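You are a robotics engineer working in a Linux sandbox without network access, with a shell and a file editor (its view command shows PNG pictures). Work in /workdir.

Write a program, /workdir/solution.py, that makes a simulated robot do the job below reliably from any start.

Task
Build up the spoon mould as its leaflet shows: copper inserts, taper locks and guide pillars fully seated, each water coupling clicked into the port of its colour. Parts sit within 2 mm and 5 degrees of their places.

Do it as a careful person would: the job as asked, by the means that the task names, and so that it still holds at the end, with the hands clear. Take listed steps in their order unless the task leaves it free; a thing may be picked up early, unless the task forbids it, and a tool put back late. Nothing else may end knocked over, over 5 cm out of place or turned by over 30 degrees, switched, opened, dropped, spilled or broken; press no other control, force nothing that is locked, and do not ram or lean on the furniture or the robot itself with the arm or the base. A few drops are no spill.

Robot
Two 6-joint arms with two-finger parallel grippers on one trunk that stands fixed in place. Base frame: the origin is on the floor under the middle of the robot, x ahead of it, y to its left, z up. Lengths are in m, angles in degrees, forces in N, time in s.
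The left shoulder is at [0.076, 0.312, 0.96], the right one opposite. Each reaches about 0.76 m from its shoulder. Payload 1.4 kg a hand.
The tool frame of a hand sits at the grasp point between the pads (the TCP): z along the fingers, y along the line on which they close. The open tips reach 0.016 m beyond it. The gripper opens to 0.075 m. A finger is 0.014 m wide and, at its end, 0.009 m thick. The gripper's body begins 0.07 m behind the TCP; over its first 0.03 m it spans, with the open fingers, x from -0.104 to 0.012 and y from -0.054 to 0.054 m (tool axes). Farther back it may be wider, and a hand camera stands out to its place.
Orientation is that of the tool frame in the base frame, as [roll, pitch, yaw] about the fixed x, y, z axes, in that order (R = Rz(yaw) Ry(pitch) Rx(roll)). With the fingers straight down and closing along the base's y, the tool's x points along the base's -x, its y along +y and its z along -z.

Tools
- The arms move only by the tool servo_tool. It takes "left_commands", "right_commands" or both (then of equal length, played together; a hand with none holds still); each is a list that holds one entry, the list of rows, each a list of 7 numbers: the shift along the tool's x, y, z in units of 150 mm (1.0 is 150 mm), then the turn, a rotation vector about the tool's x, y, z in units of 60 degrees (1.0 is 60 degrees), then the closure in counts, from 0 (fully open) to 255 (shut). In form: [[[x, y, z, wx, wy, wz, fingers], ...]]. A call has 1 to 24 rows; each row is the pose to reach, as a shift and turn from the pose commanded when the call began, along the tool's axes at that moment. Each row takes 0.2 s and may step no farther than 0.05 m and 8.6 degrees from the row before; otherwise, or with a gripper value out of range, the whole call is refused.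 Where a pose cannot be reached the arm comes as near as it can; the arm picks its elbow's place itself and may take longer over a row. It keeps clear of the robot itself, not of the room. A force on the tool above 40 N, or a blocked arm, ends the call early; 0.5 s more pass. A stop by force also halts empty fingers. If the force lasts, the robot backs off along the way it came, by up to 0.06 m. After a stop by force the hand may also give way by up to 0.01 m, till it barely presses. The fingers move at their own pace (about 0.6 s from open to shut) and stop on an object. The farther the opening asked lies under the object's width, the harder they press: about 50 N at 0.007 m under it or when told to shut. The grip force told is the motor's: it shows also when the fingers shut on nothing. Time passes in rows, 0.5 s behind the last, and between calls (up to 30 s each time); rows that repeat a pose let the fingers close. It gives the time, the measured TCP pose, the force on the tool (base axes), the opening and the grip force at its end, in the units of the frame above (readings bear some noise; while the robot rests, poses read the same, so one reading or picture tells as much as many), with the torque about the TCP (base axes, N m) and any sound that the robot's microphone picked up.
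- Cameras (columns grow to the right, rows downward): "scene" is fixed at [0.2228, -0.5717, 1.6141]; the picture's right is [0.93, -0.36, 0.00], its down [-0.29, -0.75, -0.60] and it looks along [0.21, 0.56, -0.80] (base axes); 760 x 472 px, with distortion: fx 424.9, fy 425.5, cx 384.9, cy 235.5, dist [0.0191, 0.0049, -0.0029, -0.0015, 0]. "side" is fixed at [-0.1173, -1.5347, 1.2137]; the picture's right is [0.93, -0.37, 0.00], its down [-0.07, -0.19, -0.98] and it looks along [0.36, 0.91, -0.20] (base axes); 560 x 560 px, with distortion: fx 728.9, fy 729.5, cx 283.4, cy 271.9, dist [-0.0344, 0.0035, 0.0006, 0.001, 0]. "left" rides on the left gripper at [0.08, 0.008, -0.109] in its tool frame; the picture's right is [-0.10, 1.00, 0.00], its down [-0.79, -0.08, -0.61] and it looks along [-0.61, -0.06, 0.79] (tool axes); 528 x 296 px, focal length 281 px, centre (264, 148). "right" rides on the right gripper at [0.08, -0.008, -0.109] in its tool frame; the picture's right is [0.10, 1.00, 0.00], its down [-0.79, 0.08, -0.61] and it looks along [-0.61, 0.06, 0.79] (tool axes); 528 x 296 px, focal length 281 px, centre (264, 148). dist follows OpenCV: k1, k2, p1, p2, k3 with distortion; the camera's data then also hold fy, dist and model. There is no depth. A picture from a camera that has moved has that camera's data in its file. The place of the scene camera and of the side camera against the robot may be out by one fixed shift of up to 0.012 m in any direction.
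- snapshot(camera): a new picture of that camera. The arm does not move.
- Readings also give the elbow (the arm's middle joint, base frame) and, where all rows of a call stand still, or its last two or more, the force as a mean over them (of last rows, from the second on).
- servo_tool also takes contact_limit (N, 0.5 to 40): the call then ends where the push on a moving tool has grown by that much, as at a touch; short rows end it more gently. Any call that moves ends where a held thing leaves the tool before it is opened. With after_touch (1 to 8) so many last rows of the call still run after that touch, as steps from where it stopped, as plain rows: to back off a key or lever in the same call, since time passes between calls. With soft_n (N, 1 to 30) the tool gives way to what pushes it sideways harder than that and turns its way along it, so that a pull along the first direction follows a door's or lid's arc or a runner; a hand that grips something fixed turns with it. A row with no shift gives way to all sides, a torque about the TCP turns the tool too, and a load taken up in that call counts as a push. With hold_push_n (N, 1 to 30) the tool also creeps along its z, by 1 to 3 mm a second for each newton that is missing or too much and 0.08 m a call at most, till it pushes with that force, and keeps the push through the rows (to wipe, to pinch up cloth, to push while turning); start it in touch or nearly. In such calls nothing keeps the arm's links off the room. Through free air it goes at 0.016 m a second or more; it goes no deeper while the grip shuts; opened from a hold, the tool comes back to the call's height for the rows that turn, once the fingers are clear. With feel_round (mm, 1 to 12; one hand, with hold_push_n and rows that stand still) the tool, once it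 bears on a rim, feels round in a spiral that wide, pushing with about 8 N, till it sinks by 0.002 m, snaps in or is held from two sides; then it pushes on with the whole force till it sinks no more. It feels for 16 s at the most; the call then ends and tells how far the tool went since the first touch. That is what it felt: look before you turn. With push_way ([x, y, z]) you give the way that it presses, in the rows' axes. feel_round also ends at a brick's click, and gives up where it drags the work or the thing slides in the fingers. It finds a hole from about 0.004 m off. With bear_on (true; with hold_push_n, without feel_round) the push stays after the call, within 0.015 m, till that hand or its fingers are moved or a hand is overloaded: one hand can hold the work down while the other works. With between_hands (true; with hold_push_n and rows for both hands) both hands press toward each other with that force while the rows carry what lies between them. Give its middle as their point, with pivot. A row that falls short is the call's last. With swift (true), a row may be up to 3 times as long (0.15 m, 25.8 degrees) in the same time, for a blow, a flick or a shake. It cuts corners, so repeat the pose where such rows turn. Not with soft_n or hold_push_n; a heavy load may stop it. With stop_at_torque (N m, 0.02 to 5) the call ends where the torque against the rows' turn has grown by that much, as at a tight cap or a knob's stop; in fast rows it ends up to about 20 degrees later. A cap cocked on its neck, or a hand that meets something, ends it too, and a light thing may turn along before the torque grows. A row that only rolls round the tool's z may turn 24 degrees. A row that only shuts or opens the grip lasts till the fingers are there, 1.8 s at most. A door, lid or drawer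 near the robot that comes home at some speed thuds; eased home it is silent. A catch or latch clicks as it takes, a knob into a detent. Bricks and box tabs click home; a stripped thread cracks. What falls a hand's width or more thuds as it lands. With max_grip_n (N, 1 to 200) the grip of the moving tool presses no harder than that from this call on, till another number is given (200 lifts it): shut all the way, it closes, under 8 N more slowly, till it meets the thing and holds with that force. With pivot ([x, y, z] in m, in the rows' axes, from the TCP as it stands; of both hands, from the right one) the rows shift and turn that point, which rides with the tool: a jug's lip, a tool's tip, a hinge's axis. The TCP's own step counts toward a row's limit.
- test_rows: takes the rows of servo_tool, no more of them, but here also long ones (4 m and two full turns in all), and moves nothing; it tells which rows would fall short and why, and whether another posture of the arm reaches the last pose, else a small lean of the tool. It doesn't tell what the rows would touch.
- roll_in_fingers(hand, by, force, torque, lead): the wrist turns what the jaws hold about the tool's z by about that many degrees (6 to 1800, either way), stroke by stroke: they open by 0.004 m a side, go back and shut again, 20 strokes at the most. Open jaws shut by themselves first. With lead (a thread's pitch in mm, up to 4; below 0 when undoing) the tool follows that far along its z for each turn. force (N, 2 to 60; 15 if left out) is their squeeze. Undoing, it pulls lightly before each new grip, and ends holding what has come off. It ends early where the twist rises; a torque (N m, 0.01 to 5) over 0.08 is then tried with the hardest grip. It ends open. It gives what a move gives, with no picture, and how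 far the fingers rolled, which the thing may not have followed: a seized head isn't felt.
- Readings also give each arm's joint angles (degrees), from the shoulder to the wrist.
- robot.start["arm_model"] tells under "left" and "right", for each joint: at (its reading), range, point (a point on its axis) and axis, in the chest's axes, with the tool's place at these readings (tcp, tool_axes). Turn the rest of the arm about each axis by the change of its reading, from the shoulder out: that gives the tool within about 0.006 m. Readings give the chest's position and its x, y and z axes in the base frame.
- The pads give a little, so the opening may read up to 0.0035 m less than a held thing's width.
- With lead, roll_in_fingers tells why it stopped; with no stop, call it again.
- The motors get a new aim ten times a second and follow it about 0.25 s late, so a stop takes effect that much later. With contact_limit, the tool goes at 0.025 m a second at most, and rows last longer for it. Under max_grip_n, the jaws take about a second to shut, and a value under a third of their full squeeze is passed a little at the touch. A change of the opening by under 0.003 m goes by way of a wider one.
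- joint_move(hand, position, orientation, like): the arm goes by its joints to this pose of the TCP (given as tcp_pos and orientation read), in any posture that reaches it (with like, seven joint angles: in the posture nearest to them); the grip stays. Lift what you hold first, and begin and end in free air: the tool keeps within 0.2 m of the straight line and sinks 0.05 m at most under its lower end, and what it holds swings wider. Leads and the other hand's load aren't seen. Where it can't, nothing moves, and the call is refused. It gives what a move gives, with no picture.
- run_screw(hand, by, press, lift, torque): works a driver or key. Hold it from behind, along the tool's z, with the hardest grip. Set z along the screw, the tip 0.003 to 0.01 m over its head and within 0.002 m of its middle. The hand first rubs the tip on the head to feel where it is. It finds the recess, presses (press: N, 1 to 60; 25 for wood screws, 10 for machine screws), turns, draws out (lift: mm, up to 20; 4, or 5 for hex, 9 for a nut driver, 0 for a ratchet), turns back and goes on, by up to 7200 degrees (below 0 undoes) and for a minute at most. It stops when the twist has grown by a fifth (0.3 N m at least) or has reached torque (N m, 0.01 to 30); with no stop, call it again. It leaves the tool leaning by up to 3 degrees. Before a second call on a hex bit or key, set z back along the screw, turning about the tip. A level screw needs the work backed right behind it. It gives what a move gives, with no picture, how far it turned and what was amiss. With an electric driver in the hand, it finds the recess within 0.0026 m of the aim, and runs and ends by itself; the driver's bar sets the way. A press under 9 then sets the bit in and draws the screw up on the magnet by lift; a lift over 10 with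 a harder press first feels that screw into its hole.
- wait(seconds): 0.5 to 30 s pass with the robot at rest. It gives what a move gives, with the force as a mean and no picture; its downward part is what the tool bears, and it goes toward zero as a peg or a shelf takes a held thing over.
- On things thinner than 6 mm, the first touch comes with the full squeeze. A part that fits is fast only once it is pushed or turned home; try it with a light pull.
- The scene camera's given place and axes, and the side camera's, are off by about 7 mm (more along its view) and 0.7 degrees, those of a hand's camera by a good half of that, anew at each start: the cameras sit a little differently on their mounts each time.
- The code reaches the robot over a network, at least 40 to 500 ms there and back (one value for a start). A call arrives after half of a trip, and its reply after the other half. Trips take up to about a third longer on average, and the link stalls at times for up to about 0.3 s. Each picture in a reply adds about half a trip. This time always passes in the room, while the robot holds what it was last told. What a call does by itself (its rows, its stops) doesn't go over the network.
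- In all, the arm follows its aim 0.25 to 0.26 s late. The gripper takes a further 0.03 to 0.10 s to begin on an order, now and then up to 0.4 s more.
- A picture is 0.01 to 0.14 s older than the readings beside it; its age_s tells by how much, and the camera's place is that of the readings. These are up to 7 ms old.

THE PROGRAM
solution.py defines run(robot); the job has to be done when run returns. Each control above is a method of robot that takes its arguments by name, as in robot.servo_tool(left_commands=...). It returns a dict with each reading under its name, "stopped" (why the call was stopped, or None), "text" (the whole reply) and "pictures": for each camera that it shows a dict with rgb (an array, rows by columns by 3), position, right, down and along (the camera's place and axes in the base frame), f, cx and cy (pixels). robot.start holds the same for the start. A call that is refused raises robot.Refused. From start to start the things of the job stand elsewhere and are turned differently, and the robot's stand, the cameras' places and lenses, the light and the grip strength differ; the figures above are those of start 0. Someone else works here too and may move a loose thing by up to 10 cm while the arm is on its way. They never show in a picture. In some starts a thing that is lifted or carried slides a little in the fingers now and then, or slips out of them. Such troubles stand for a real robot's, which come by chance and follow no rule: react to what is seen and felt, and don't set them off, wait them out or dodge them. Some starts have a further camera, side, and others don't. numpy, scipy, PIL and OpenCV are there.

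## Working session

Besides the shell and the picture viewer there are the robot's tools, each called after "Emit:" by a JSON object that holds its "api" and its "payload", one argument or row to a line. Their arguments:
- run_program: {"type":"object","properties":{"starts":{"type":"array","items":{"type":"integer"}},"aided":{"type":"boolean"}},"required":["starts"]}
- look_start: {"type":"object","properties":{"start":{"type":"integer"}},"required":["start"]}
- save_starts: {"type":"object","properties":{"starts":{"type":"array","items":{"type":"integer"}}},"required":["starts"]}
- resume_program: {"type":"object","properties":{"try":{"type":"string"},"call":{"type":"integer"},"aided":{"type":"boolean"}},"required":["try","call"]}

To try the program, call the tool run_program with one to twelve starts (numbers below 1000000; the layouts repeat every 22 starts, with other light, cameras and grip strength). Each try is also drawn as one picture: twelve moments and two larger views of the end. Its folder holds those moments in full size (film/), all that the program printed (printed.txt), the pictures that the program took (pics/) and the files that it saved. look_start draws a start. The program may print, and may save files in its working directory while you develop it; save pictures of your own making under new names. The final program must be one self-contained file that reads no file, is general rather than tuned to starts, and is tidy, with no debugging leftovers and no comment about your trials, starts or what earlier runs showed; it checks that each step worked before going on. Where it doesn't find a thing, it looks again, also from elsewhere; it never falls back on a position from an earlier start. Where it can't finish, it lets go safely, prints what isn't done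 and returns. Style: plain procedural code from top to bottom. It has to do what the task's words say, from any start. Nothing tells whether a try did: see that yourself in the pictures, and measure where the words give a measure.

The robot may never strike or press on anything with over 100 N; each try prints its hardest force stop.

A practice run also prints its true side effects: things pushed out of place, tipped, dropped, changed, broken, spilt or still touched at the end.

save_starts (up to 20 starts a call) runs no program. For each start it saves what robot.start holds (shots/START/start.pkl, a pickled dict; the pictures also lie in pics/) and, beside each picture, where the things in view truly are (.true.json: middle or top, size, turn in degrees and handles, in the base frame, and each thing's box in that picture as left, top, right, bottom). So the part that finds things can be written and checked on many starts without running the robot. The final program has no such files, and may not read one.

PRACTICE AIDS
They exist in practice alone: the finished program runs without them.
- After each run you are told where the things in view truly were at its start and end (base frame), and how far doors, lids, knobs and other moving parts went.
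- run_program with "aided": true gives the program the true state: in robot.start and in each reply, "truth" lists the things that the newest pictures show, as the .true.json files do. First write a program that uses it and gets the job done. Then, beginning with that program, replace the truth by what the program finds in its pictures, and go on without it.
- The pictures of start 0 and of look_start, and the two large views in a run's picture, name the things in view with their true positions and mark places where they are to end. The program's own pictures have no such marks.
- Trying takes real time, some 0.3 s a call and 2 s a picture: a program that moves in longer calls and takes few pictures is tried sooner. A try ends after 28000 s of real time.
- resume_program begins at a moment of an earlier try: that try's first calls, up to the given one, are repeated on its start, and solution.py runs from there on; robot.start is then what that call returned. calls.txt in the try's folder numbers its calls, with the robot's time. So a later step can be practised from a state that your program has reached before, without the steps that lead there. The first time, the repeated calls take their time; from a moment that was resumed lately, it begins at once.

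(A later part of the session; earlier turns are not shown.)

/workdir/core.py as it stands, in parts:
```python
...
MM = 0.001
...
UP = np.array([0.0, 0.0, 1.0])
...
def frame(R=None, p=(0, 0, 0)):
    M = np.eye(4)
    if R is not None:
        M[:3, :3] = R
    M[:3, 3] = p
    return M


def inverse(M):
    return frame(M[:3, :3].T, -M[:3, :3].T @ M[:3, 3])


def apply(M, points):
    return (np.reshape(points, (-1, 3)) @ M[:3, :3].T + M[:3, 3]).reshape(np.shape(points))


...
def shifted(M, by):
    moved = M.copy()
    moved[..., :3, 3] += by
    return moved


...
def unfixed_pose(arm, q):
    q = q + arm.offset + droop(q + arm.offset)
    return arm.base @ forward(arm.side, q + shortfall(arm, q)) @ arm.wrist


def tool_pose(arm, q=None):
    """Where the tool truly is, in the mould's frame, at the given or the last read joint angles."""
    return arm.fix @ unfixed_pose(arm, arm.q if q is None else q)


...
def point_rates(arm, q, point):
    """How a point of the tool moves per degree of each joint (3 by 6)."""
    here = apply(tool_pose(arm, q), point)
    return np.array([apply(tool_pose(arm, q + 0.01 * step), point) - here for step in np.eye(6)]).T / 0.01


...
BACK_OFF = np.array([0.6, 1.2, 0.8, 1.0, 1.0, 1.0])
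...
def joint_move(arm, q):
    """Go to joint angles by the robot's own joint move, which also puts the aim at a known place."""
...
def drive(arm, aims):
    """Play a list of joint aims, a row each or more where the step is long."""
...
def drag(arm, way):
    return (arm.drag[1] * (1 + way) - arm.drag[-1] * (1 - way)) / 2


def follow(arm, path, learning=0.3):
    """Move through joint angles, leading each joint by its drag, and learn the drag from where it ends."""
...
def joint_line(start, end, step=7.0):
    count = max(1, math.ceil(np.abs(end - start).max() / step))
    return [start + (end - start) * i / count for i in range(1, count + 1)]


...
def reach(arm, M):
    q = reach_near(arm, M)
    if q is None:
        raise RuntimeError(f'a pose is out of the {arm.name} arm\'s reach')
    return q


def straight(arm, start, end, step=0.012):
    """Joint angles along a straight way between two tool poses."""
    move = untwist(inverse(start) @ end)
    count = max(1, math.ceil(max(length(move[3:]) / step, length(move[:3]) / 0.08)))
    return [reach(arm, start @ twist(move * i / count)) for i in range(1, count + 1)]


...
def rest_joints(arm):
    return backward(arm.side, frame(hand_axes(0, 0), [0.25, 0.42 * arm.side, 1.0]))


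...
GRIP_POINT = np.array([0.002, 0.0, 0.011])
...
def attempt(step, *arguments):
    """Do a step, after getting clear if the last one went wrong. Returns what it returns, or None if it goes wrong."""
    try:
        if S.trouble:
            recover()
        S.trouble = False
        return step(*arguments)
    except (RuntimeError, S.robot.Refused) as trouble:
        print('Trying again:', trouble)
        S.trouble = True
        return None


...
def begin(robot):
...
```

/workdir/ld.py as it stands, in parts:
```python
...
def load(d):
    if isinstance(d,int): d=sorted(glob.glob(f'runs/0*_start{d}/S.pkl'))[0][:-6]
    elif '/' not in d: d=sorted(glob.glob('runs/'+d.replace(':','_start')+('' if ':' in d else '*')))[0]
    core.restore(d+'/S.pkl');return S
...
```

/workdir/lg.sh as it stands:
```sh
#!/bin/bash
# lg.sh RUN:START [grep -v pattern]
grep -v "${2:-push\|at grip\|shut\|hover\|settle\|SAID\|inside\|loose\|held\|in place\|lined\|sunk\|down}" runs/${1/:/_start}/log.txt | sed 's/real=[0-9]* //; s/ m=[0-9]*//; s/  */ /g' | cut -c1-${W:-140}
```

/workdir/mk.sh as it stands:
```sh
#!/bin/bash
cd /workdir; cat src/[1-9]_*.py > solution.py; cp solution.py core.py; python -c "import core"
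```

```bash
cd /workdir && cat > t110.py <<'E'
from ld import *
S=load('047:260')
L=[l for l in S.log if l[0]=='drive']
def show(t0,t1):
    for l in L:
        if t0<l[5]<t1:
            a=S.arms[l[1]=='right']
            print(round(l[5],1),l[1][0],'aim',np.round(l[2],1),'aim-q',np.round(l[2]-l[3],2),'F',l[4],'tcp',np.round(apply(unfixed_pose(a,l[3]),GRIP_POINT)*1000,1))
show(700,732)
print()
show(945,982)
for a in S.arms: print(a.drag)
E
python t110.py
```

```text
703.7 l aim [  7.   27.1 111.9   4.7  73.5 -23.3] aim-q [ 0.16  1.24  1.31 -1.95 -0.84 -0.59] F [0.5, -0.5, 3.5] tcp [-60.5 168.2  45.5]
704.5 l aim [  7.   27.1 111.9   4.7  73.5 -23.3] aim-q [ 0.05  1.27  1.04 -1.59 -0.84 -0.56] F [0.8, -0.7, 3.9] tcp [-60.9 167.4  44.9]
710.4 l aim [25.2 71.2 34.6 20.1 86.6 -3.6] aim-q [ 0.    1.56 -2.15  1.83  0.97  0.52] F [-16.8, 7.9, -0.3] tcp [113.7 -46.   56.6]
711.2 l aim [25.2 71.2 34.6 20.1 86.6 -3.6] aim-q [ 0.03  1.09 -1.48  1.32  0.91  0.46] F [-1.6, 1.1, -0.2] tcp [113.5 -45.3  54.6]
714.0 l aim [24.4 70.9 38.5 15.1 84.1 -5.1] aim-q [-0.41  0.57  1.56 -2.57 -1.16 -0.69] F [-8.9, 2.9, 0.7] tcp [115.3 -42.8  49.6]
716.2 l aim [24.3 70.5 38.3 15.  84.1 -5.1] aim-q [-0.55 -0.25  2.03 -2.57 -1.17 -0.86] F [7.4, -3.5, 1.4] tcp [116.9 -43.7  50.2]
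718.4 l aim [24.2 69.9 38.2 15.3 84.1 -5.1] aim-q [-0.27  0.22 -0.23 -1.44 -1.02 -0.64] F [4.8, -2.8, 0.9] tcp [116.9 -38.5  48.9]
720.7 l aim [24.3 69.5 37.9 15.1 84.1 -5.1] aim-q [-0.14 -0.02  0.5  -1.36 -1.25 -0.59] F [8.6, -4.2, 0.6] tcp [121.1 -40.4  58.9]
722.9 l aim [24.5 69.4 38.1 15.4 84.  -5.1] aim-q [-0.58  1.5   1.16 -2.08 -1.32 -0.76] F [-2.5, 0.5, 2.5] tcp [119.  -47.8  78.2]
724.3 l aim [24.5 72.6 39.  12.2 84.1 -5.1] aim-q [-0.55  2.85 -1.   -0.76 -1.2  -0.7 ] F [0.1, -0.4, 3.0] tcp [119.7 -47.9  46.9]
725.4 l aim [25.2 69.5 39.5 13.  85.4 -4.4] aim-q [-0.14  0.21 -1.04  0.06  0.04  0.02] F [-6.9, 3.9, -1.4] tcp [118.4 -49.8  49.7]
726.4 l aim [25.2 69.5 39.5 13.  85.4 -4.4] aim-q [-0.19 -0.34  0.16 -0.58 -0.1  -0.01] F [10.9, -4.5, 0.9] tcp [119.1 -50.4  50.1]
727.6 l aim [25.2 61.7 40.1 18.5 85.5 -4.3] aim-q [-0.11 -2.28 -0.37  1.64 -0.1   0.07] F [-1.7, 0.8, -4.3] tcp [115.2 -48.6  99.1]
731.2 l aim [ 45.   69.4  51.9  -7.7 117.3  13.4] aim-q [ 0.05  1.64  1.08 -1.48  1.55  0.67] F [1.8, -1.6, 2.5] tcp [  45.7 -191.4   56.4]

945.1 r aim [24.2 62.3 59.2 14.7 96.7  7.2] aim-q [ 0.03  0.04 -0.07  0.05  0.07 -0.01] F [-0.5, -0.2, 0.3] tcp [  67.4 -102.7   18.1]
946.1 r aim [24.2 62.3 59.2 14.7 96.7  7.2] aim-q [ 0.08  0.05 -0.09  0.07  0.11  0.03] F [2.2, 0.9, 0.3] tcp [  67.6 -103.2   18.1]
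947.9 r aim [24.2 56.8 54.  23.7 96.7  7.3] aim-q [ 0.   -2.6  -0.88  1.03  0.03  0.03] F [0.8, 1.4, -4.5] tcp [  66.1 -102.8   58. ]
956.2 r aim [-27.4  -3.8 102.7  80.9  88.8 -27.9] aim-q [-0.61 -0.82  1.11  0.65 -1.21 -1.08] F [5.7, -1.7, 3.1] tcp [-327.  -469.4  213.5]
961.4 l aim [26.4 71.1 35.9 15.7 93.4  1.9] aim-q [-0.02  1.   -1.91  0.06  1.07  0.8 ] F [-14.3, 6.8, -0.7] tcp [119.2 -45.5  51.9]
962.2 l aim [26.4 71.1 35.9 15.7 93.4  1.9] aim-q [-0.06  1.05 -1.29  0.18  1.04  0.75] F [-9.0, 5.3, -1.0] tcp [121.3 -47.1  57.4]
966.5 l aim [25.5 71.4 38.2 16.1 90.6  0.6] aim-q [-0.53  0.35 -1.17 -0.93 -1.05 -0.77] F [1.5, -2.3, -0.4] tcp [108.8 -38.   26.1]
968.8 l aim [25.4 70.1 37.5 15.8 90.7  0.6] aim-q [-0.65 -0.21 -0.08 -1.33 -1.48 -0.91] F [9.5, -5.1, -0.1] tcp [116.7 -40.4  47.4]
971.0 l aim [25.3 69.7 37.4 16.  90.7  0.6] aim-q [-0.29  0.06  0.61 -1.14 -1.2  -0.54] F [5.5, -4.3, 1.0] tcp [122.  -38.4  60. ]
973.3 l aim [25.6 69.9 37.7 16.3 90.6  0.6] aim-q [-0.32  0.72 -0.06 -2.03 -1.35 -0.67] F [-12.6, 5.6, 0.2] tcp [114.9 -38.2  54.2]
975.5 l aim [25.6 70.4 37.4 15.5 90.6  0.6] aim-q [-0.32  0.79 -0.62 -0.91 -1.27 -0.8 ] F [7.0, -4.8, 1.3] tcp [118.7 -40.8  52.8]
977.1 l aim [25.6 72.5 42.9  8.  90.6  0.6] aim-q [-0.29  1.71  0.98 -1.31 -1.18 -0.76] F [2.6, -1.7, 3.0] tcp [124.7 -44.   32.8]
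978.3 l aim [25.8 70.4 41.6  9.3 92.   1.5] aim-q [-0.09  0.    0.37 -0.07  0.06  0.06] F [-2.6, 0.8, 0.5] tcp [127.8 -45.2  41.7]
979.3 l aim [25.8 70.4 41.6  9.3 92.   1.5] aim-q [-0.08  0.28 -0.22  0.24  0.08  0.07] F [-13.8, 6.7, -0.2] tcp [127.4 -44.9  41.6]
980.5 l aim [25.8 63.4 40.5 15.  92.   1.5] aim-q [-0.03 -0.35 -3.06  2.95  0.09  0.11] F [-3.0, 1.9, -2.1] tcp [124.5 -43.6  94.2]
{1: array([0.31, 1.35, 0.89, 2.1 , 1.36, 0.68]), -1: array([0.38, 1.82, 2.61, 1.65, 1.47, 0.72])}
{1: array([0.47, 1.7 , 1.01, 1.04, 1.35, 0.88]), -1: array([0.38, 1.49, 1.44, 1.4 , 1.35, 0.94])}
```

View /workdir/runs/047_start260/film.png

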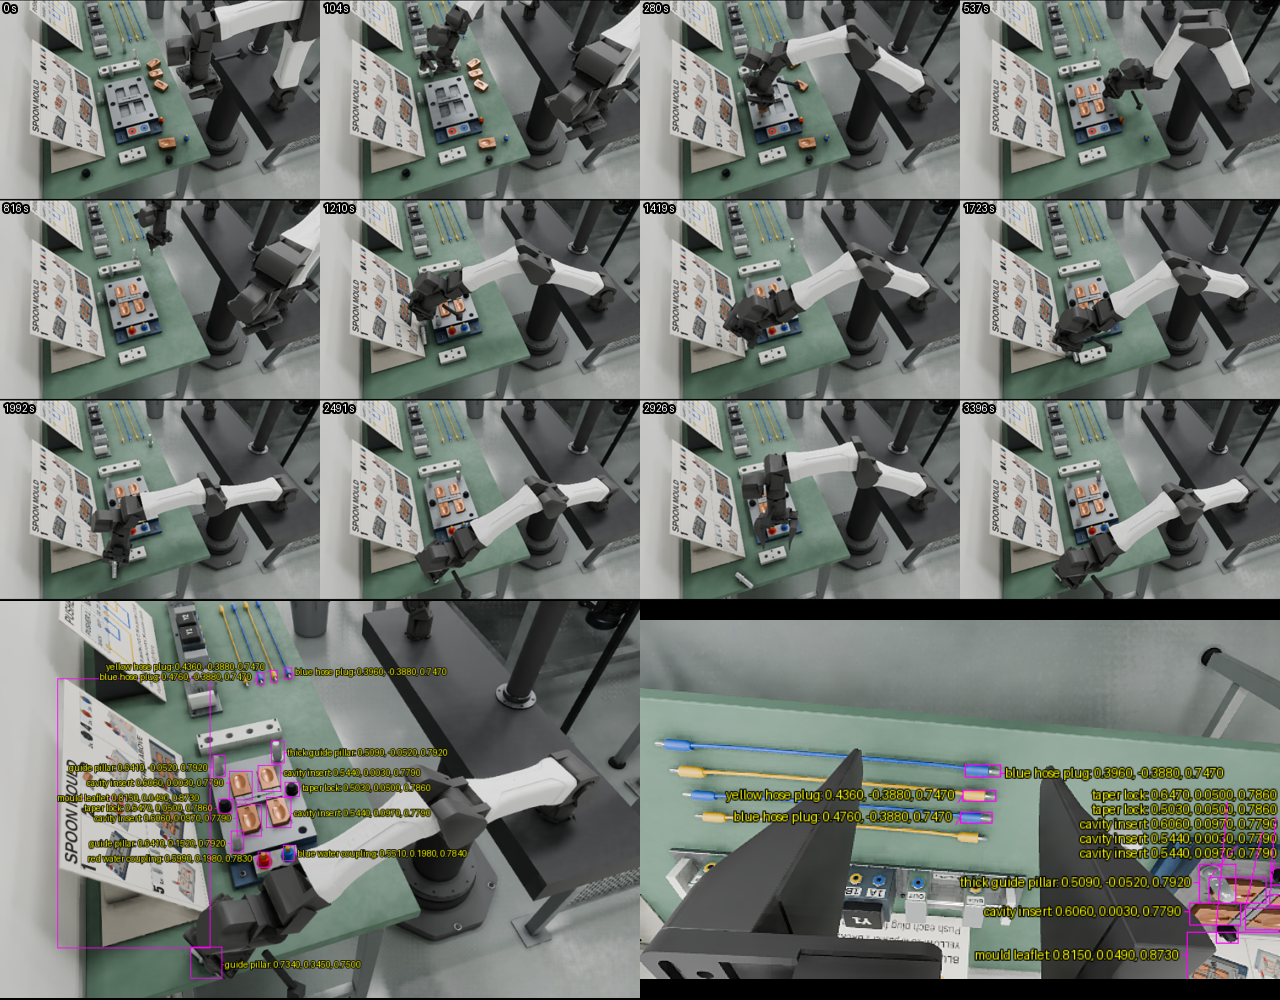

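```bash
cd /workdir && head -8 runs/047_start260/calls.txt && cat > exp.py <<'E'
begin(S.robot)
for a in S.arms: a.base=inverse(frame(None,[.575,.05,.78]))
arm=S.arms[0]
joint_move(arm,rest_joints(arm))
arm.drag={1: np.array([0.35, 1.5, 1.0, 1.4, 1.3, 0.8]), -1: np.array([0.38, 1.85, 1.3, 1.4, 1.4, 0.75])}
for q0 in ([25,55,37,25,86,-3],[25,48,55,20,86,-3]):
    q0=np.array(q0,float)
    follow(arm,joint_line(arm.q,q0-[0,8,0,0,0,0])+[q0],learning=0);joint_move(arm,arm.aim)
    above=tool_pose(arm,q0);hand=shifted(above,-UP*.035)
    start,path,target=reach(arm,above),straight(arm,above,hand),apply(hand,GRIP_POINT)
    print('POSE',start,path[-1]-start)
    sinking=np.sign(np.where(np.abs(path[-1]-start)>0.2,path[-1]-start,-1))
    way=np.r_[sinking[0],1,sinking[2:]];back=BACK_OFF+np.abs(path[0]-start)*.8
    rates=point_rates(arm,start,GRIP_POINT)
    far,near=start-way*back+drag(arm,-way),start+drag(arm,way)
    lead=drag(arm,sinking)
    for variant in 'ABC':
        for rep in range(4):
            t=S.clock
            if variant=='A':
                follow(arm,[start-way*back*s for s in (.7,1,.6,.3,0)],learning=0)
            if variant=='B':
                drive(arm,[(arm.aim+far)/2,far,far]+[far+(near-far)*s for s in (.25,.45,.6,.7,.78,.85,.91,.96,1,1)])
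            if variant=='C':
                joint_move(arm,far);joint_move(arm,near-way*back*.5);joint_move(arm,near)
            a=arm.q.copy();t1=S.clock
            if variant=='A': drive(arm,[q+lead for q in path]+[path[-1]+lead])
            if variant=='B': drive(arm,[q+lead for q in straight(arm,above,hand,.004)]+[path[-1]+lead]*2)
            if variant=='C':
                for q in path: joint_move(arm,q+lead)
            print(variant,np.round(a-start,2).tolist(),rates@(a-start)/MM,'| sunk',np.round(arm.q-path[-1],2).tolist(),(apply(tool_pose(arm),GRIP_POINT)-target)/MM,round(t1-t,1),round(S.clock-t1,1))
            follow(arm,path[-2::-1]+[start],learning=0)
            if rep==3: joint_move(arm,arm.aim)
E
./mk.sh
```

```text
1 2.7 s joint_move
2 3.6 s joint_move
3 6.8 s servo_tool
4 7.6 s joint_move
5 7.7 s snapshot
6 12.6 s servo_tool
7 13.5 s joint_move
8 13.6 s snapshot
```

Emit:
{"api": "resume_program", "payload": {
  "try": "047_start260",
  "call": 1
}}

```text
start 260: the program ran to its end; ended at 173 s after 115 calls; force stops 0; side effects: none; picture: runs/048_start260/film.png
truly, at the start (base frame, m): cavity insert middle [0.484, 0.281, 0.752], turned -8.0 degrees; cavity insert middle [0.42, -0.006, 0.752], turned -53.0 degrees; cavity insert middle [0.409, -0.155, 0.752], turned -154.0 degrees; cavity insert middle [0.42, -0.085, 0.752], turned 6.0 degrees; guide pillar middle [0.526, -0.296, 0.778], turned -5.0 degrees; guide pillar middle [0.622, -0.138, 0.778], turned 171.0 degrees; guide pillar middle [0.691, 0.007, 0.778], turned -87.0 degrees; thick guide pillar middle [0.489, -0.216, 0.778], turned -76.0 degrees; taper lock middle [0.79, 0.302, 0.757], turned -151.0 degrees; taper lock middle [0.497, 0.344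, 0.757], turned 39.0 degrees; blue water coupling middle [0.408, 0.285, 0.763], turned -110.0 degrees; red water coupling middle [0.476, 0.181, 0.763], turned 33.0 degrees; blue hose plug middle [0.396, -0.388, 0.747], turned 180.0 degrees; yellow hose plug middle [0.436, -0.388, 0.747], turned 180.0 degrees; blue hose plug middle [0.476, -0.388, 0.747], turned 180.0 degrees; yellow hose plug middle [0.516, -0.388, 0.747], turned 180.0 degrees
truly, at the end (base frame, m): cavity insert middle [0.484, 0.281, 0.752], turned -8.0 degrees; cavity insert middle [0.42, -0.006, 0.752], turned -53.0 degrees; cavity insert middle [0.409, -0.155, 0.752], turned -154.0 degrees; cavity insert middle [0.42, -0.085, 0.752], turned 6.0 degrees; guide pillar middle [0.526, -0.296, 0.778], turned -5.0 degrees; guide pillar middle [0.622, -0.138, 0.778], turned 171.0 degrees; guide pillar middle [0.691, 0.007, 0.778], turned -87.0 degrees; thick guide pillar middle [0.489, -0.216, 0.778], turned -76.0 degrees; taper lock middle [0.79, 0.302, 0.757], turned -151.0 degrees; taper lock middle [0.497, 0.344, 0.757], turned 39.0 degrees; blue water coupling middle [0.408, 0.285, 0.763], turned -110.0 degrees; red water coupling middle [0.476, 0.181, 0.763], turned 33.0 degrees; mould leaflet middle [0.815, 0.049, 0.873], turned -90.0 degrees; blue hose plug middle [0.396, -0.388, 0.747], turned 180.0 degrees; yellow hose plug middle [0.436, -0.388, 0.747], turned 180.0 degrees; blue hose plug middle [0.476, -0.388, 0.747], turned 180.0 degrees

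C [0.29, -0.38, -0.2, 0.53, 0.27, -0.02] [-1.9 -1.8  4.1] | sunk [0.25, -0.36, -0.26, 0.76, 0.19, -0.15] [-2.  -1.4  3.5] 2.6 2.6
END [t=173 real=141 cpu=2 m=96 v=0]
```

```bash
cd /workdir && cat runs/048_start260/log.txt
```

```text
POSE [25. 55. 37. 25. 86. -3.] [ 0.  -1.7 11.1 -9.4  0.   0. ]
A [0.06, -0.78, 1.61, -0.5, -0.08, -0.16] [-2.4  0.2 -1.7] | sunk [-0.01, 1.04, -0.22, 0.61, -0.31, -0.17] [ -1.4  -0.1 -12.4] 2.2 1.5
A [-0.02, 0.16, -0.07, 0.85, -0.14, -0.17] [-1.9  0.8 -4.2] | sunk [-0.03, 1.11, -1.19, 1.12, -0.24, -0.21] [-0.1 -0.2 -7.4] 2.2 1.5
A [0.06, 1.39, 0.79, -0.03, 0.02, 0.03] [ -0.7  -0.4 -22.1] | sunk [0.06, -0.34, 0.97, -0.21, 0.02, 0.01] [-2.2  0.3 -3. ] 2.3 1.4
A [0.02, -0.59, 2.98, -0.95, -0.11, -0.06] [ -3.5   1.  -13. ] | sunk [0.02, 0.13, 1.77, -0.56, -0.16, -0.16] [ -3.3   0.8 -13.5] 2.3 1.4
B [0.01, -0.34, 2.09, -0.89, -0.15, -0.03] [-1.9  0.2 -9.2] | sunk [0.01, 0.95, -0.3, 0.29, -0.28, -0.17] [-0.4 -0.8 -9.7] 3.2 2.9
B [0.01, -0.49, 1.96, -0.91, -0.05, 0.0] [-1.6  0.4 -6.3] | sunk [0.01, 0.65, 0.31, -0.01, -0.22, -0.19] [-1.1 -0.3 -9.9] 3.2 2.9
B [0.01, 0.32, 2.16, -1.04, 0.0, 0.05] [ -1.1   0.3 -16.9] | sunk [0.01, 0.49, 0.69, -0.23, -0.37, -0.22] [ -1.7  -0.5 -10.3] 3.4 2.8
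B [0.01, 0.24, 0.22, 0.22, -0.02, 0.09] [-0.9  0.1 -5.2] | sunk [0.01, 0.91, -0.38, 0.5, -0.03, -0.21] [-0.4  0.1 -9.3] 3.2 2.9
C [0.23, 0.35, 0.06, 0.62, 0.21, 0.11] [-2.4 -1.3 -6.6] | sunk [0.17, 1.02, -0.24, 1.07, -0.23, -0.15] [ -3.3  -1.3 -13.6] 2.6 2.9
C [0.19, -0.03, -0.6, 0.86, -0.16, -0.14] [-2.3 -1.9  2.1] | sunk [0.09, 0.39, 0.59, 0.27, -0.39, -0.27] [ -3.1  -0.9 -10.1] 2.6 2.6
C [0.13, 0.41, 1.22, -0.07, -0.23, 0.03] [ -2.7  -1.2 -13.9] | sunk [0.1, 1.12, -0.91, 1.63, -0.27, -0.22] [ -2.8  -0.7 -11.5] 2.6 2.6
C [0.29, -0.04, -0.25, 0.4, 0.12, -0.08] [-1.9 -2.4  1. ] | sunk [0.13, 0.67, 0.04, 0.73, -0.24, -0.16] [ -3.   -1.  -10.6] 2.7 2.6
POSE [25. 48. 55. 20. 86. -3.] [ 0.   0.7  6.7 -7.4  0.   0. ]
A [-0.01, -0.5, 0.6, -0.42, -0.36, 0.05] [-1.  -0.7  2.4] | sunk [-0.01, -0.34, 0.02, 0.28, -0.36, -0.04] [-1.2 -0.5  2.7] 2.2 1.5
A [0.14, -0.58, 0.8, -0.06, -0.06, -0.07] [-2.8 -0.6  0.6] | sunk [0.14, -0.69, 0.97, -0.12, -0.11, -0.1] [-3.3 -0.5  0.7] 2.1 1.5
A [0.15, -0.06, -0.94, 0.95, -0.01, -0.21] [-0.7 -1.4  4.7] | sunk [0.15, -0.14, -0.27, 0.36, -0.01, -0.19] [-0.7 -1.4  2.4] 2.1 1.4
A [0.19, -0.04, -0.07, -0.03, -0.12, -0.07] [-0.8 -2.3  1. ] | sunk [0.03, -0.16, -0.03, -0.05, -0.34, -0.2] [-0.3 -1.2  2.1] 2.1 1.4
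B [0.03, -0.15, 0.32, -0.26, -0.03, 0.0] [-0.4 -0.3  0. ] | sunk [0.03, -0.52, 0.33, -0.05, -0.04, -0.07] [-0.8 -0.   3.4] 3.3 2.8
B [0.0, -0.46, 0.44, 0.02, -0.38, -0.16] [-1.8 -0.4  1.8] | sunk [0.0, -0.62, 0.45, 0.14, -0.38, -0.14] [-2.1 -0.2  3. ] 3.2 2.8
B [0.0, -0.51, 0.55, -0.05, -0.36, -0.17] [-1.9 -0.2  1.6] | sunk [0.0, -0.45, 0.06, 0.17, -0.45, -0.21] [-1.  -0.9  4. ] 3.2 2.9
B [0.0, -0.2, -0.26, 0.46, -0.04, -0.18] [-0.6  0.3  2.7] | sunk [0.0, -0.27, 0.03, 0.2, -0.17, -0.18] [-0.7 -0.1  2.1] 3.3 2.8
C [0.19, -0.27, 0.17, 0.36, -0.14, -0.26] [-2.5 -1.5  0.5] | sunk [0.17, -0.15, -0.63, 1.14, -0.17, -0.22] [-2.1 -1.5  2.8] 2.5 2.7
C [0.18, -0.06, -0.14, 0.37, -0.09, 0.17] [-1.7 -1.9  0.6] | sunk [0.13, -0.21, -0.07, 0.55, -0.33, -0.13] [-2.3 -1.6  1.1] 2.5 2.6
C [0.23, -0.06, -0.4, 0.71, 0.12, -0.03] [-1.8 -1.6  1.4] | sunk [0.21, -0.08, -0.54, 1.06, 0.07, -0.14] [-2.1 -1.3  1.6] 2.6 2.6
C [0.29, -0.38, -0.2, 0.53, 0.27, -0.02] [-1.9 -1.8  4.1] | sunk [0.25, -0.36, -0.26, 0.76, 0.19, -0.15] [-2.  -1.4  3.5] 2.6 2.6
END [t=173 real=141 cpu=2 m=96 v=0]
```

```bash
cd /workdir && mv exp.py exp_048.py; for d in runs/04[0-7]_start*; do echo "$(basename $d) $(grep '^Trying' $d/log.txt | sed 's/Trying again: //; s/the //g; s/left arm was stopped/L/; s/right arm was stopped/R/' | cut -c1-28 | sort | uniq -c | tr -s ' ' | tr '\n' ';') $(tail -2 $d/log.txt | tr '\n' ' ' | cut -c1-70)"; done
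```

```text
040_start238  
041_start238  1 fingers did not get to part; RESULT True END [t=290 real=222 cpu=28 m=210 v=10] 
042_start169  1 a pose is out of right arm's; RESULT False END [t=824 real=922 cpu=282 m=474 v=55] 
043_start242  1 R: stopped in row 10 (right ; The mould is built up. END [t=975 real=1465 cpu=104 m=482 v=75] 
043_start243  The mould is built up. END [t=838 real=1297 cpu=125 m=483 v=75] 
043_start244  The mould is built up. END [t=949 real=1474 cpu=147 m=483 v=77] 
043_start245  The mould is built up. END [t=786 real=1191 cpu=110 m=483 v=69] 
043_start246  1 L: stopped in row 9 (left ha; The mould is built up. END [t=1064 real=1596 cpu=223 m=528 v=104] 
043_start247  The mould is built up. END [t=845 real=1265 cpu=114 m=481 v=73] 
043_start248  The mould is built up. END [t=854 real=1336 cpu=102 m=483 v=74] 
043_start249  The mould is built up. END [t=897 real=1512 cpu=199 m=482 v=87] 
044_start250  1 R: stopped in row 10 (right ; The mould is built up. END [t=1452 real=2610 cpu=433 m=519 v=102] 
044_start251  1 R: stopped in row 10 (right ; The mould is built up. END [t=1204 real=1828 cpu=203 m=483 v=88] 
044_start252  1 R: stopped in row 10 (right ; dev limit END [t=2102 real=4009 cpu=1102 m=576 v=143] 
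044_start253  The mould is built up. END [t=1014 real=1703 cpu=221 m=483 v=88] 
044_start254  The mould is built up. END [t=938 real=1671 cpu=299 m=507 v=82] 
044_start255  1 fingers did not close on par; The mould is built up. END [t=972 real=1675 cpu=218 m=487 v=91] 
044_start256  1 L: stopped in row 11 (left h; 1 L: stopped in row 4 (left ha; Not done: pillar END [t=1383 real=2796 cpu=836 m=542 v=111] 
044_start258  The mould is built up. END [t=1291 real=2348 cpu=543 m=528 v=106] 
045_start169  RESULT True END [t=499 real=749 cpu=76 m=260 v=23] 
046_start238  1 L: stopped in row 11 (left h; RESULT True END [t=377 real=471 cpu=45 m=306 v=17] 
047_start257  1 R: stopped in row 7 (right h; 1 fingers did not get to part; The mould is built up. END [t=1313 real=2139 cpu=269 m=481 v=101] 
047_start259  1 L: stopped in row 10 (left h; 1 L: stopped in row 11 (left h; The mould is built up. END [t=1080 real=1645 cpu=214 m=483 v=91] 
047_start260  1 a pose is out of left arm's ; 16 fingers did not get to part; dev limit END [t=3396 real=5101 cpu=1530 m=576 v=176] 
047_start261  The mould is built up. END [t=810 real=1247 cpu=129 m=482 v=74] 
047_start262  The mould is built up. END [t=941 real=1402 cpu=140 m=481 v=78] 
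047_start263  The mould is built up. END [t=761 real=1193 cpu=130 m=482 v=74] 
047_start279  1 L: stopped in row 8 (left ha; The mould is built up. END [t=1125 real=1900 cpu=275 m=481 v=100] 
047_start282  The mould is built up. END [t=807 real=1260 cpu=138 m=482 v=71] 
```

```bash
cd /workdir && W=200 ./lg.sh 047:257 zzz | grep -v "^ stock\|^ claim" | grep -B14 -A6 "^Trying" | head -90
```

```text
 lined [-0.5 -0.8 -0.3] [ 0.1 -0.1 0.2 0.1 0. -0.1] [-1. 1. 1. -1. 1. 1.]
 sunk [2.2 1.2 8.1] [ 0. -1. 0.7 -0.8 0.3 0. ]
 at grip [-0.8 0.4 -3.8]
 lined [-0.9 -0.5 1.3] [ 0. -0.1 -0.5 1.1 -0. -0.1] [-1. 1. 1. -1. 1. 1.]
 lined [ 0.5 -0.1 1.2] [ 0. -0.1 -0.1 -0. -0. 0.1] [-1. 1. 1. -1. 1. 1.]
 sunk [-4.4 -1.6 -6.6] [-0.1 0.2 0.4 0.6 -0.1 0.3]
 at grip [-4. -1.4 -5.9]
 lined [-2.1 -0.7 0.1] [-0.1 -0.1 -0.2 1. -0.3 0.2] [-1. 1. 1. -1. 1. 1.]
 lined [1. 1.2 2.7] [ 0. -0. -0.5 0.3 0.3 0.1] [-1. 1. 1. -1. 1. 1.]
 lined [ -5.4 -2.1 -11.7] [-0. 0.6 0.5 0.7 -0.1 -0.1] [-1. 1. 1. -1. 1. 1.]
 lined [3.5 0.8 5.9] [ 0.1 -0.4 0.2 -1. 0.3 0.2] [-1. 1. 1. -1. 1. 1.]
 lined [-1.8 -1.8 -2.5] [ 0.1 -0.2 0.5 0.2 0.2 0. ] [-1. 1. 1. -1. 1. 1.]
 sunk [-3. -2.2 -6.9] [ 0.1 0.5 -0.1 0.7 0.2 0.1]
 at grip [-1.4 -1.5 -4.6]
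Trying again: the fingers did not get to the part
MOVE lock [ 56. 292.5] -> [-72. 0.] left 5.9 (0, (0, 52.5, 18.5, 0), [0, 0], 3.2, 1.6) [t=796 cpu=223 v=64]
 loose 1.0 0.99 78 0.79 [-1.4 -0.4 -1.1] [False]
 lined [-0.9 2. 0. ] [-0.2 0.2 -0.6 0.6 -0.1 -0.1] [ 1. 1. 1. -1. -1. -1.]
 lined [-2.8 1. -1.1] [-0.2 -0.5 1.1 -0.2 -0.1 -0.1] [ 1. 1. 1. -1. -1. -1.]
 lined [0.3 0.8 3.6] [-0.2 -1. 1.6 -1.3 -0.6 -0. ] [ 1. 1. 1. -1. -1. -1.]
 lined [-0.8 0.2 0.8] [-0.1 -0.8 1.7 -1.1 -0.4 0. ] [ 1. 1. 1. -1. -1. -1.]
--
 lined [3. 0.1 3.8] [-0.3 -0.4 0.3 -0.5 -0.2 0. ] [ 1. 1. 1. -1. -1. 1.]
 lined [ 1.9 -0.5 1.2] [-0.1 -0.2 0.3 -0.3 0.2 0.3] [ 1. 1. 1. -1. -1. 1.]
 lined [2.2 0.2 0.7] [-0.1 0.3 -0.8 0.4 0.1 -0.2] [ 1. 1. 1. -1. -1. 1.]
 lined [-1. -0.1 -1.5] [ 0.1 -0.3 1. -0.8 0.1 0.2] [ 1. 1. 1. -1. -1. 1.]
 sunk [-1.8 -0.5 -0. ] [ 0.1 -0.5 1.1 -0.6 0. 0.3]
 at grip [-1.1 0.5 -0.9]
 shut 0.0181
 hover [ 1.5 5.3 19.5] True [-0.1 0.1 0.4 -0. 0.5 0.2]
 held 0.87 79 [ 0. 0. -0.1 -2.6 -0. 1.4] 0.9 78 [ 0.1 -1.5 -0.1 -2.7 0. 1.5]
 settle [3.8, 1.2, 0.6] down [ 0.3 -1. -0.4] lean 1.3 depth 14
 push 2 [1.2 2.1 4.1] [0.1, -1.5, 5.1]
 push 5 [ 0.4 1.3 -0. ] [-1.7, -2.8, 7.2]
 push 8 [0.5 0.2 2.3] [-4.0, -1.9, 10.1]
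 SAID 980.9 heard: snap | stopped in row 7 (right hand): the arm was blocked; the commanded pose is now the measured one
Trying again: the right arm was stopped: stopped in row 7 (right hand): the arm was blocked; the commanded pose is now the measured one
 SAID 984.7 heard: pop
MOVE blue [-20.1 154.3] -> [-24. 147.8] right 2.6 (0, 'held', [0, 0], 0.0, 1.6) [t=985 cpu=232 v=73]
 hover [ 0.3 3.9 15.4] True [-0.1 0.2 0.3 0.3 0.4 -0.6]
 held 0.89 75 [ 0. -0. -0. -1.7 0.2 -0.2] 0.89 74 [-0. -2.5 0.1 -1.4 0.1 -0.5]
 settle [2.0, 0.2] down [0.2 0.1 0.8] lean 0.7 depth 14
 push 2 [2.9 1.8 3.7] [0.4, -0.2, 4.9]
```

```bash
cd /workdir && cat > t110.py <<'E'
from ld import *
S=load('047:260')
L=[l for l in S.log if l[0]=='drive']
def show(t0,t1):
    for l in L:
        if t0<l[5]<t1:
            a=S.arms[l[1]=='right']
            print(round(l[5],1),l[1][0],'aim',np.round(l[2],1),'aim-q',np.round(l[2]-l[3],2),'F',l[4],'tcp',np.round(apply(unfixed_pose(a,l[3]),GRIP_POINT)*1000,1))
show(2350,2447)
E
python t110.py; W=220 ./lg.sh 047:260 zzz | grep -A32 "^MOVE pillar \[149. 244.1" | cut -c1-90
```

```text
2384.0 l aim [-10.3  66.4  56.   17.5  55.3 -59.4] aim-q [-0.31  1.97 -0.21 -1.79 -1.3  -0.67] F [-1.5, -0.6, 2.5] tcp [122.2 293.7   4.1]
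2384.8 l aim [-10.3  66.4  56.   17.5  55.3 -59.4] aim-q [-0.3   2.   -0.36 -1.37 -1.24 -0.7 ] F [-6.4, -1.8, 3.1] tcp [123.  293.7   4.4]
2387.7 l aim [ -9.4  66.7  55.5  17.7  59.2 -59.3] aim-q [ 0.29  2.18  0.04 -1.01  0.85 -0.91] F [1.3, 1.1, 3.3] tcp [128.2 296.4   8.1]
2389.9 l aim [ -9.2  67.   55.6  17.7  59.2 -59.3] aim-q [ 0.4   1.98  0.77 -1.31  1.02 -0.88] F [1.5, 2.1, 2.6] tcp [128.5 295.2   6.3]
2392.2 l aim [ -9.1  67.   55.8  17.9  59.1 -59.3] aim-q [ 0.46  2.08 -0.15 -0.62  1.15 -0.76] F [1.9, 1.4, 3.5] tcp [125.2 294.1   0.8]
2394.4 l aim [ -9.1  66.9  55.7  17.9  59.1 -59.3] aim-q [ 0.55  2.22  0.1  -0.95  1.42 -0.85] F [1.7, 2.2, 3.8] tcp [126.4 293.8   5.3]
2395.8 l aim [ -9.1  70.6  56.6  13.2  59.1 -59.2] aim-q [ 0.51  2.58  0.13 -1.89  1.35 -0.91] F [-7.3, 1.1, 6.8] tcp [124.5 293.3 -27.8]
2396.9 l aim [ -9.1  71.   56.6  13.2  59.1 -59.2] aim-q [ 0.49  2.91  0.19 -1.96  1.26 -0.85] F [-6.0, 1.2, 8.0] tcp [124.5 293.4 -28.1]
2397.9 l aim [ -9.1  71.3  56.6  13.2  59.1 -59.2] aim-q [ 0.49  3.14  0.37 -2.04  1.26 -0.85] F [-7.3, 1.1, 8.3] tcp [124.8 293.4 -28.1]
2398.9 l aim [ -9.1  71.6  56.6  13.2  59.1 -59.2] aim-q [ 0.49  3.52  0.05 -1.85  1.26 -0.85] F [-14.6, -1.9, 9.3] tcp [124.3 293.3 -28.4]
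2400.0 l aim [ -9.7  67.9  55.8  14.9  57.8 -58.2] aim-q [ 0.09  0.08 -0.58 -0.47  0.2  -0.01] F [0.4, 0.1, 1.7] tcp [124.7 295.6 -24.7]
2401.4 l aim [ -9.8  62.9  53.2  20.5  57.7 -59.3] aim-q [ 0.12 -2.48 -0.85  2.05  0.18 -0.55] F [3.1, 0.5, -3.1] tcp [133.2 297.5   9.4]
2403.5 l aim [ -9.4  66.7  55.5  17.7  59.2 -59.3] aim-q [ 0.48  2.02  0.81 -1.21  1.34 -0.88] F [1.9, 1.0, 2.9] tcp [130.4 297.3  11.2]
2405.7 l aim [ -9.2  67.   55.8  17.9  59.1 -59.3] aim-q [ 0.41  1.42  0.63 -1.37  1.22 -0.87] F [-2.5, 0.9, 2.1] tcp [124.  293.5  -2.9]
2407.9 l aim [ -9.2  66.7  55.7  17.9  59.1 -59.2] aim-q [ 0.37  1.28  1.26 -1.81  0.98 -0.77] F [-2.6, 0.7, 2.3] tcp [127.1 294.1   3.4]
2409.4 l aim [ -9.2  70.6  56.6  12.6  59.  -59.3] aim-q [ 0.34  1.64  2.07 -3.27  0.95 -0.74] F [3.6, 3.5, 7.0] tcp [128.8 294.3 -27.2]
2410.4 l aim [ -9.2  71.1  56.6  12.6  59.  -59.3] aim-q [ 0.35  2.33  1.29 -2.49  1.01 -0.79] F [-0.2, 1.9, 8.1] tcp [128.5 294.2 -27.6]
2411.5 l aim [ -9.2  71.2  56.6  12.6  59.  -59.3] aim-q [ 0.39  2.41  1.46 -2.64  1.16 -0.78] F [-0.7, 2.0, 8.0] tcp [128.5 294.1 -27.7]
2412.5 l aim [ -9.2  71.4  56.6  12.6  59.  -59.3] aim-q [ 0.37  2.61  1.31 -2.51  1.15 -0.79] F [0.6, 2.7, 8.9] tcp [128.3 293.9 -28. ]
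2413.5 l aim [ -9.7  68.6  54.5  15.   58.  -58.3] aim-q [ 0.07  0.48 -0.68 -0.03  0.25  0.14] F [-12.9, -3.1, 1.9] tcp [131.1 296.5 -20.4]
2415.0 l aim [ -9.7  62.9  53.2  20.5  56.4 -59.3] aim-q [-0.02 -2.51 -1.15  1.65 -1.31 -0.68] F [-0.1, 0.3, -3.1] tcp [130.4 295.    6.2]
2417.0 l aim [ -9.4  66.7  55.5  17.7  59.2 -59.3] aim-q [ 0.33  1.33  1.89 -2.05  1.31 -0.64] F [0.7, 0.1, 3.7] tcp [130.8 296.    9.1]
2419.2 l aim [ -9.3  66.8  55.9  18.1  59.1 -59.2] aim-q [ 0.36  1.73  1.02 -1.23  1.25 -0.89] F [1.1, 0.6, 2.6] tcp [127.1 294.4   4.8]
2420.7 l aim [ -9.3  70.9  57.4  12.2  59.1 -59.2] aim-q [ 0.3   2.4   1.69 -3.23  1.12 -0.93] F [1.2, 2.4, 8.0] tcp [126.1 294.2 -27.8]
2421.7 l aim [ -9.3  71.2  57.4  12.2  59.1 -59.2] aim-q [ 0.36  2.64  1.82 -3.26  1.3  -0.86] F [3.6, 3.2, 9.8] tcp [126.2 294.4 -28.2]
2422.8 l aim [ -9.3  71.5  57.4  12.2  59.1 -59.2] aim-q [ 0.36  2.9   1.7  -3.15  1.3  -0.86] F [-0.3, 2.3, 9.2] tcp [126.  294.4 -28.6]
2423.8 l aim [ -9.3  71.7  57.4  12.2  59.1 -59.2] aim-q [ 0.45  3.29  1.2  -2.56  1.61 -0.93] F [-0.9, 3.1, 10.8] tcp [125.9 294.4 -28.8]
2424.8 l aim [ -9.8  68.3  55.4  14.6  57.6 -58.1] aim-q [ 0.13  0.27 -0.9  -0.36  0.64  0.08] F [-3.2, 0.5, 1.4] tcp [125.8 294.8 -24.9]
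2426.2 l aim [ -9.8  62.9  53.2  20.5  59.2 -59.3] aim-q [ 0.15 -2.21 -1.44  1.58  1.4  -0.48] F [-1.2, -0.3, -4.5] tcp [129.5 298.7   7.3]
2428.3 l aim [ -9.4  66.7  55.5  17.7  59.2 -59.3] aim-q [ 0.32  2.16 -0.02 -1.71  0.94 -0.58] F [-4.7, -0.5, 3.4] tcp [125.5 296.    6.2]
2430.5 l aim [ -9.2  67.   55.3  17.5  59.2 -59.3] aim-q [ 0.26  1.78  0.38 -1.26  1.1  -0.71] F [-2.2, 0.9, 3.6] tcp [128.5 293.3   3.4]
2432.8 l aim [ -9.2  66.8  55.6  17.8  59.2 -59.3] aim-q [ 0.31  1.92  0.99 -1.74  1.19 -0.65] F [-1.1, 1.7, 3.8] tcp [128.4 294.2   7.8]
2435.0 l aim [ -9.2  67.1  55.7  17.8  59.2 -59.3] aim-q [ 0.47  1.4   1.12 -1.78  1.25 -0.62] F [-2.0, 0.7, 2.7] tcp [125.6 295.1  -0.5]
2437.3 l aim [ -9.1  66.8  55.7  17.9  59.1 -59.2] aim-q [ 0.38  1.42  1.64 -2.02  1.21 -0.57] F [-0.5, 1.3, 3.2] tcp [128.  293.3   5.5]
2438.7 l aim [ -9.2  71.1  57.3  11.5  59.  -59.3] aim-q [ 0.34  2.27  2.26 -4.16  1.02 -0.54] F [-1.6, 1.5, 7.3] tcp [127.8 293.8 -27.6]
2439.7 l aim [ -9.2  71.5  57.3  11.5  59.  -59.3] aim-q [ 0.33  2.67  2.09 -3.9   0.96 -0.61] F [0.5, 3.1, 8.9] tcp [127.9 293.8 -28.1]
2441.0 l aim [ -9.2  71.8  57.3  11.5  59.  -59.3] aim-q [ 0.49  3.02  1.79 -3.47  1.51 -0.75] F [1.1, 3.1, 9.9] tcp [127.7 293.9 -28.4]
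2442.0 l aim [ -9.2  72.1  57.3  11.5  59.  -59.3] aim-q [ 0.51  3.16  2.01 -3.66  1.57 -0.69] F [-1.3, 2.5, 10.5] tcp [127.7 293.8 -28.8]
2443.2 l aim [ -9.7  68.6  54.7  14.9  57.6 -58.4] aim-q [ 0.13  0.33 -0.78 -0.21  0.49 -0.04] F [-11.9, -2.0, 1.6] tcp [128.9 294.5 -22.8]
2444.7 l aim [ -9.7  62.9  53.2  20.5  59.2 -59.3] aim-q [ 0.12 -1.21 -2.27  2.57  1.21 -0.49] F [3.9, 0.8, -3.8] tcp [132.1 298.2  14.6]
2445.7 l aim [ -9.7  62.9  53.2  20.5  59.2 -59.3] aim-q [ 0.14 -1.29 -2.02  2.03  1.23 -0.36] F [2.0, 0.6, -3.1] tcp [131.2 298.3  14.2]
2446.9 l aim [ -9.8  59.   50.   26.1  57.9 -58.8] aim-q [ 0.07 -1.24 -2.45  2.5   0.06  0.01] F [-1.3, 0.3, -3.6] tcp [134.3 298.1  61.6]
MOVE pillar [149. 244.1] -> [-190. 35.] left 11.7 (1, (0, -50.0, 54, 0), [12, 0], 6.7, 4.0
 loose 0.93 0.93 92 0.94 [ 0.6 1.3 -2.1] [True]
 lined [1.8 2.7 4.8] [-0.1 -0.6 0.3 -0.5 0.5 0.3] [ 1. 1. 1. -1. 1. -1.]
 lined [2.1 1.5 3. ] [-0. -0.1 -0.3 -0.2 0.3 0.3] [ 1. 1. 1. -1. 1. -1.]
 lined [-1.2 0.4 -2.5] [-0. -0.1 0.8 -0.7 0.1 0.2] [ 1. 1. 1. -1. 1. -1.]
 lined [0. 0.1 2. ] [-0.1 -0.4 0.5 -0.4 -0.2 0.3] [ 1. 1. 1. -1. 1. -1.]
 sunk [-2. -0.4 3.9] [-0. -0.8 0.5 0.5 -0.1 0.4]
 at grip [-2.8 -0.4 3.6]
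 lined [4.1 3.7 7.9] [-0.3 -0.4 -0.5 -0.3 -0. 0.3] [ 1. 1. 1. -1. 1. -1.]
 lined [-2.3 -0.1 -6.2] [-0. 0.5 0.1 0.1 0.1 0.3] [ 1. 1. 1. -1. 1. -1.]
 lined [0.7 0.4 0.1] [ 0. 0.3 -0.7 0.5 0.3 0.2] [ 1. 1. 1. -1. 1. -1.]
 sunk [2.3 0.6 4.5] [ 0. 0.2 -1.5 1.3 0.2 0.2]
 at grip [3.5 0.6 8.1]
 lined [4.5 2.4 5.8] [-0.1 0.3 -1.5 0.5 0. 0.1] [ 1. 1. 1. -1. 1. -1.]
 lined [0.7 0.8 1.5] [-0.1 -0. -0.3 0.1 0. 0.4] [ 1. 1. 1. -1. 1. -1.]
 sunk [-0.4 0.5 3.8] [-0. -0.3 -0.4 0.9 0.1 0.4]
 at grip [-0.6 -1. 4.6]
 lined [-0.9 2.4 2.9] [-0.1 -0.6 0.4 0.2 0.4 0. ] [ 1. 1. 1. -1. 1. -1.]
 lined [ 2.2 -0.3 0.1] [ 0.1 0.2 -0.2 -0.5 0.3 0.1] [ 1. 1. 1. -1. 1. -1.]
 lined [2.1 0.6 4.5] [ 0. -0.2 -0.5 0.3 0.1 0.1] [ 1. 1. 1. -1. 1. -1.]
 lined [-0.8 1.5 -3.8] [-0.1 0.6 -0.5 0.4 0.1 0.1] [ 1. 1. 1. -1. 1. -1.]
 lined [ 1.7 -0.3 2.2] [ 0.1 0.3 -1. 0.7 0. 0.1] [ 1. 1. 1. -1. 1. -1.]
 sunk [1.3 0.1 4.1] [ 0. -0. -1. 1.1 0.1 0. ]
 at grip [ 2.2 -1.3 6.6]
Trying again: the fingers did not get to the part
MOVE pillar [149.6 245.4] -> [-66. 102.] left 17.8 (0, (0, -50.0, 70, 0), [0, 0], 15.1, 0.
 loose 0.86 0.86 85 0.97 [ 0.2 -0.2 -0.5] [True]
Trying again: a pose is out of the left arm's reach
MOVE pillar [149.8 245.1] -> [-199.8 -281.6] left 16.7 (1, (0, -50.0, 45, 0), [12, 0], 8.5
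 loose 0.93 0.93 96 0.94 [-0. -0.2 0.4] [True]
 lined [-2.2 -2.9 -4.7] [ 0.2 0.1 0.6 -0.2 0.1 0.4] [-1. 1. 1. -1. -1. 1.]
 lined [ 2.1 -0.5 7.7] [ 0. -0.9 0.4 -0.4 -0.1 0.2] [-1. 1. 1. -1. -1. 1.]
 lined [2.2 0.7 0.7] [ 0. 0.4 -0.8 0.2 0.2 -0.1] [-1. 1. 1. -1. -1. 1.]
```

```bash
cd /workdir && cat > t111.py <<'E'
from ld import *
R=[]
for d in sorted(glob.glob('runs/04[347]_start*')):
    s=pickle.load(open(d+'/S.pkl','rb'))
    for l in s['log']:
        if l[0]=='follow' and not l[7]:
            _,name,last,aim,q,way,run,w=l
            R.append(np.r_[int(d.split('start')[1]),name=='right',q,(aim-q)*way,way,run])
R=np.array(R);np.save('v/drag.npy',R);print(R.shape)
q,lag,way,run=R[:,2:8],R[:,8:14],R[:,14:20],R[:,20:26]
c=np.radians(np.cumsum(q[:,1:4],1))
reach=.264*np.sin(c[:,0])+.25*np.sin(c[:,1]-.24)+.15*np.sin(c[:,2])
for j in (1,2,3):
  for w in (1,-1):
    out=[]
    for lo,hi in ((0,.3),(.3,.4),(.4,.48),(.48,.54),(.54,.58),(.58,.7)):
        for big in (0,1):
            m=(way[:,j]==w)&((run[:,j]>3) if big else (run[:,j]>.5)&(run[:,j]<=3))&(reach>lo)&(reach<=hi)
            if m.sum()>5: out.append(f'{lo}{"B" if big else "s"}: {np.median(lag[m,j]):.2f}±{1.48*np.median(np.abs(lag[m,j]-np.median(lag[m,j]))):.2f}({m.sum()})')
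    print(j,w,' '.join(out))
print('by elbow')
for j in (1,2,3):
  for w in (1,-1):
    out=[]
    for lo,hi in ((0,38),(38,42),(42,48),(48,56),(56,70),(70,160)):
        m=(way[:,j]==w)&(run[:,j]>.5)&(q[:,2]>lo)&(q[:,2]<=hi)
        if m.sum()>5: out.append(f'{lo}: {np.median(lag[m,j]):.2f}±{np.std(lag[m,j]):.2f}({m.sum()})')
    print(j,w,' '.join(out))
E
python t111.py
```

```text
(3819, 26)
1 1 0s: 1.22±0.22(43) 0B: 1.06±0.27(65) 0.3s: 1.41±0.20(286) 0.3B: 1.31±0.27(185) 0.4s: 1.59±0.23(307) 0.4B: 1.53±0.31(212) 0.48s: 1.78±0.25(192) 0.48B: 1.60±0.43(138) 0.54s: 1.83±0.31(258) 0.54B: 1.62±0.39(90) 0.58s: 1.85±0.38(400) 0.58B: 1.64±0.34(75)
1 -1 0B: 1.11±0.31(241) 0.3s: 1.85±0.31(14) 0.3B: 1.79±0.23(135) 0.4s: 2.16±0.25(76) 0.4B: 2.13±0.28(177) 0.48s: 2.33±0.23(101) 0.48B: 2.31±0.24(47) 0.54s: 2.43±0.28(73) 0.54B: 2.40±0.27(56) 0.58s: 2.56±0.44(45) 0.58B: 2.31±0.45(66)
2 1 0s: 0.83±0.23(67) 0B: 0.94±0.29(218) 0.3s: 0.79±0.28(277) 0.3B: 0.87±0.37(238) 0.4s: 0.83±0.31(225) 0.4B: 0.91±0.39(259) 0.48s: 0.73±0.47(174) 0.48B: 0.76±0.49(73) 0.54s: 0.79±0.70(262) 0.54B: 0.91±0.51(64) 0.58s: 0.68±0.69(390) 0.58B: 1.00±0.55(36)
2 -1 0s: 1.18±0.23(18) 0B: 1.33±0.32(52) 0.3s: 1.23±0.23(33) 0.3B: 1.38±0.31(72) 0.4s: 1.34±0.35(67) 0.4B: 1.33±0.45(227) 0.48s: 1.30±0.58(26) 0.48B: 1.23±0.67(206) 0.54s: 1.25±0.53(33) 0.54B: 1.37±0.58(115) 0.58s: 1.44±0.75(90) 0.58B: 1.49±0.83(60)
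3 1 0B: 1.26±0.29(233) 0.3s: 1.03±0.57(18) 0.3B: 1.38±0.36(94) 0.4s: 1.22±0.31(40) 0.4B: 1.36±0.33(221) 0.48s: 1.48±0.38(15) 0.48B: 1.41±0.46(158) 0.54s: 1.12±0.50(7) 0.54B: 1.51±0.52(124) 0.58B: 1.72±0.50(113)
3 -1 0s: 1.35±0.27(23) 0B: 1.49±0.31(91) 0.3s: 1.31±0.32(230) 0.3B: 1.49±0.35(265) 0.4s: 1.29±0.33(238) 0.4B: 1.42±0.36(274) 0.48s: 1.26±0.35(169) 0.48B: 1.45±0.52(135) 0.54s: 1.37±0.45(249) 0.54B: 1.52±0.50(97) 0.58s: 1.40±0.44(383) 0.58B: 1.70±0.56(85)
by elbow
1 1 0: 1.62±0.61(111) 38: 1.76±0.59(91) 42: 1.72±0.41(303) 48: 1.82±0.35(448) 56: 1.70±0.36(306) 70: 1.42±0.32(992)
1 -1 0: 2.56±0.43(15) 38: 2.39±0.62(27) 42: 2.39±0.50(92) 48: 2.38±0.36(178) 56: 2.26±0.26(169) 70: 1.63±0.50(553)
2 1 0: 0.56±0.82(89) 38: 0.50±1.02(63) 42: 0.71±0.79(242) 48: 0.75±0.59(395) 56: 0.85±0.54(264) 70: 0.87±0.36(1230)
2 -1 0: 1.47±1.14(37) 38: 0.91±0.95(54) 42: 1.36±0.85(145) 48: 1.30±0.61(231) 56: 1.30±0.57(206) 70: 1.34±0.39(326)
3 1 0: 1.42±0.58(22) 38: 1.20±0.72(35) 42: 1.46±0.59(110) 48: 1.45±0.47(190) 56: 1.38±0.40(182) 70: 1.32±0.34(492)
3 -1 0: 1.44±0.54(103) 38: 1.33±0.57(83) 42: 1.32±0.53(279) 48: 1.37±0.43(438) 56: 1.36±0.47(294) 70: 1.42±0.36(1042)
```

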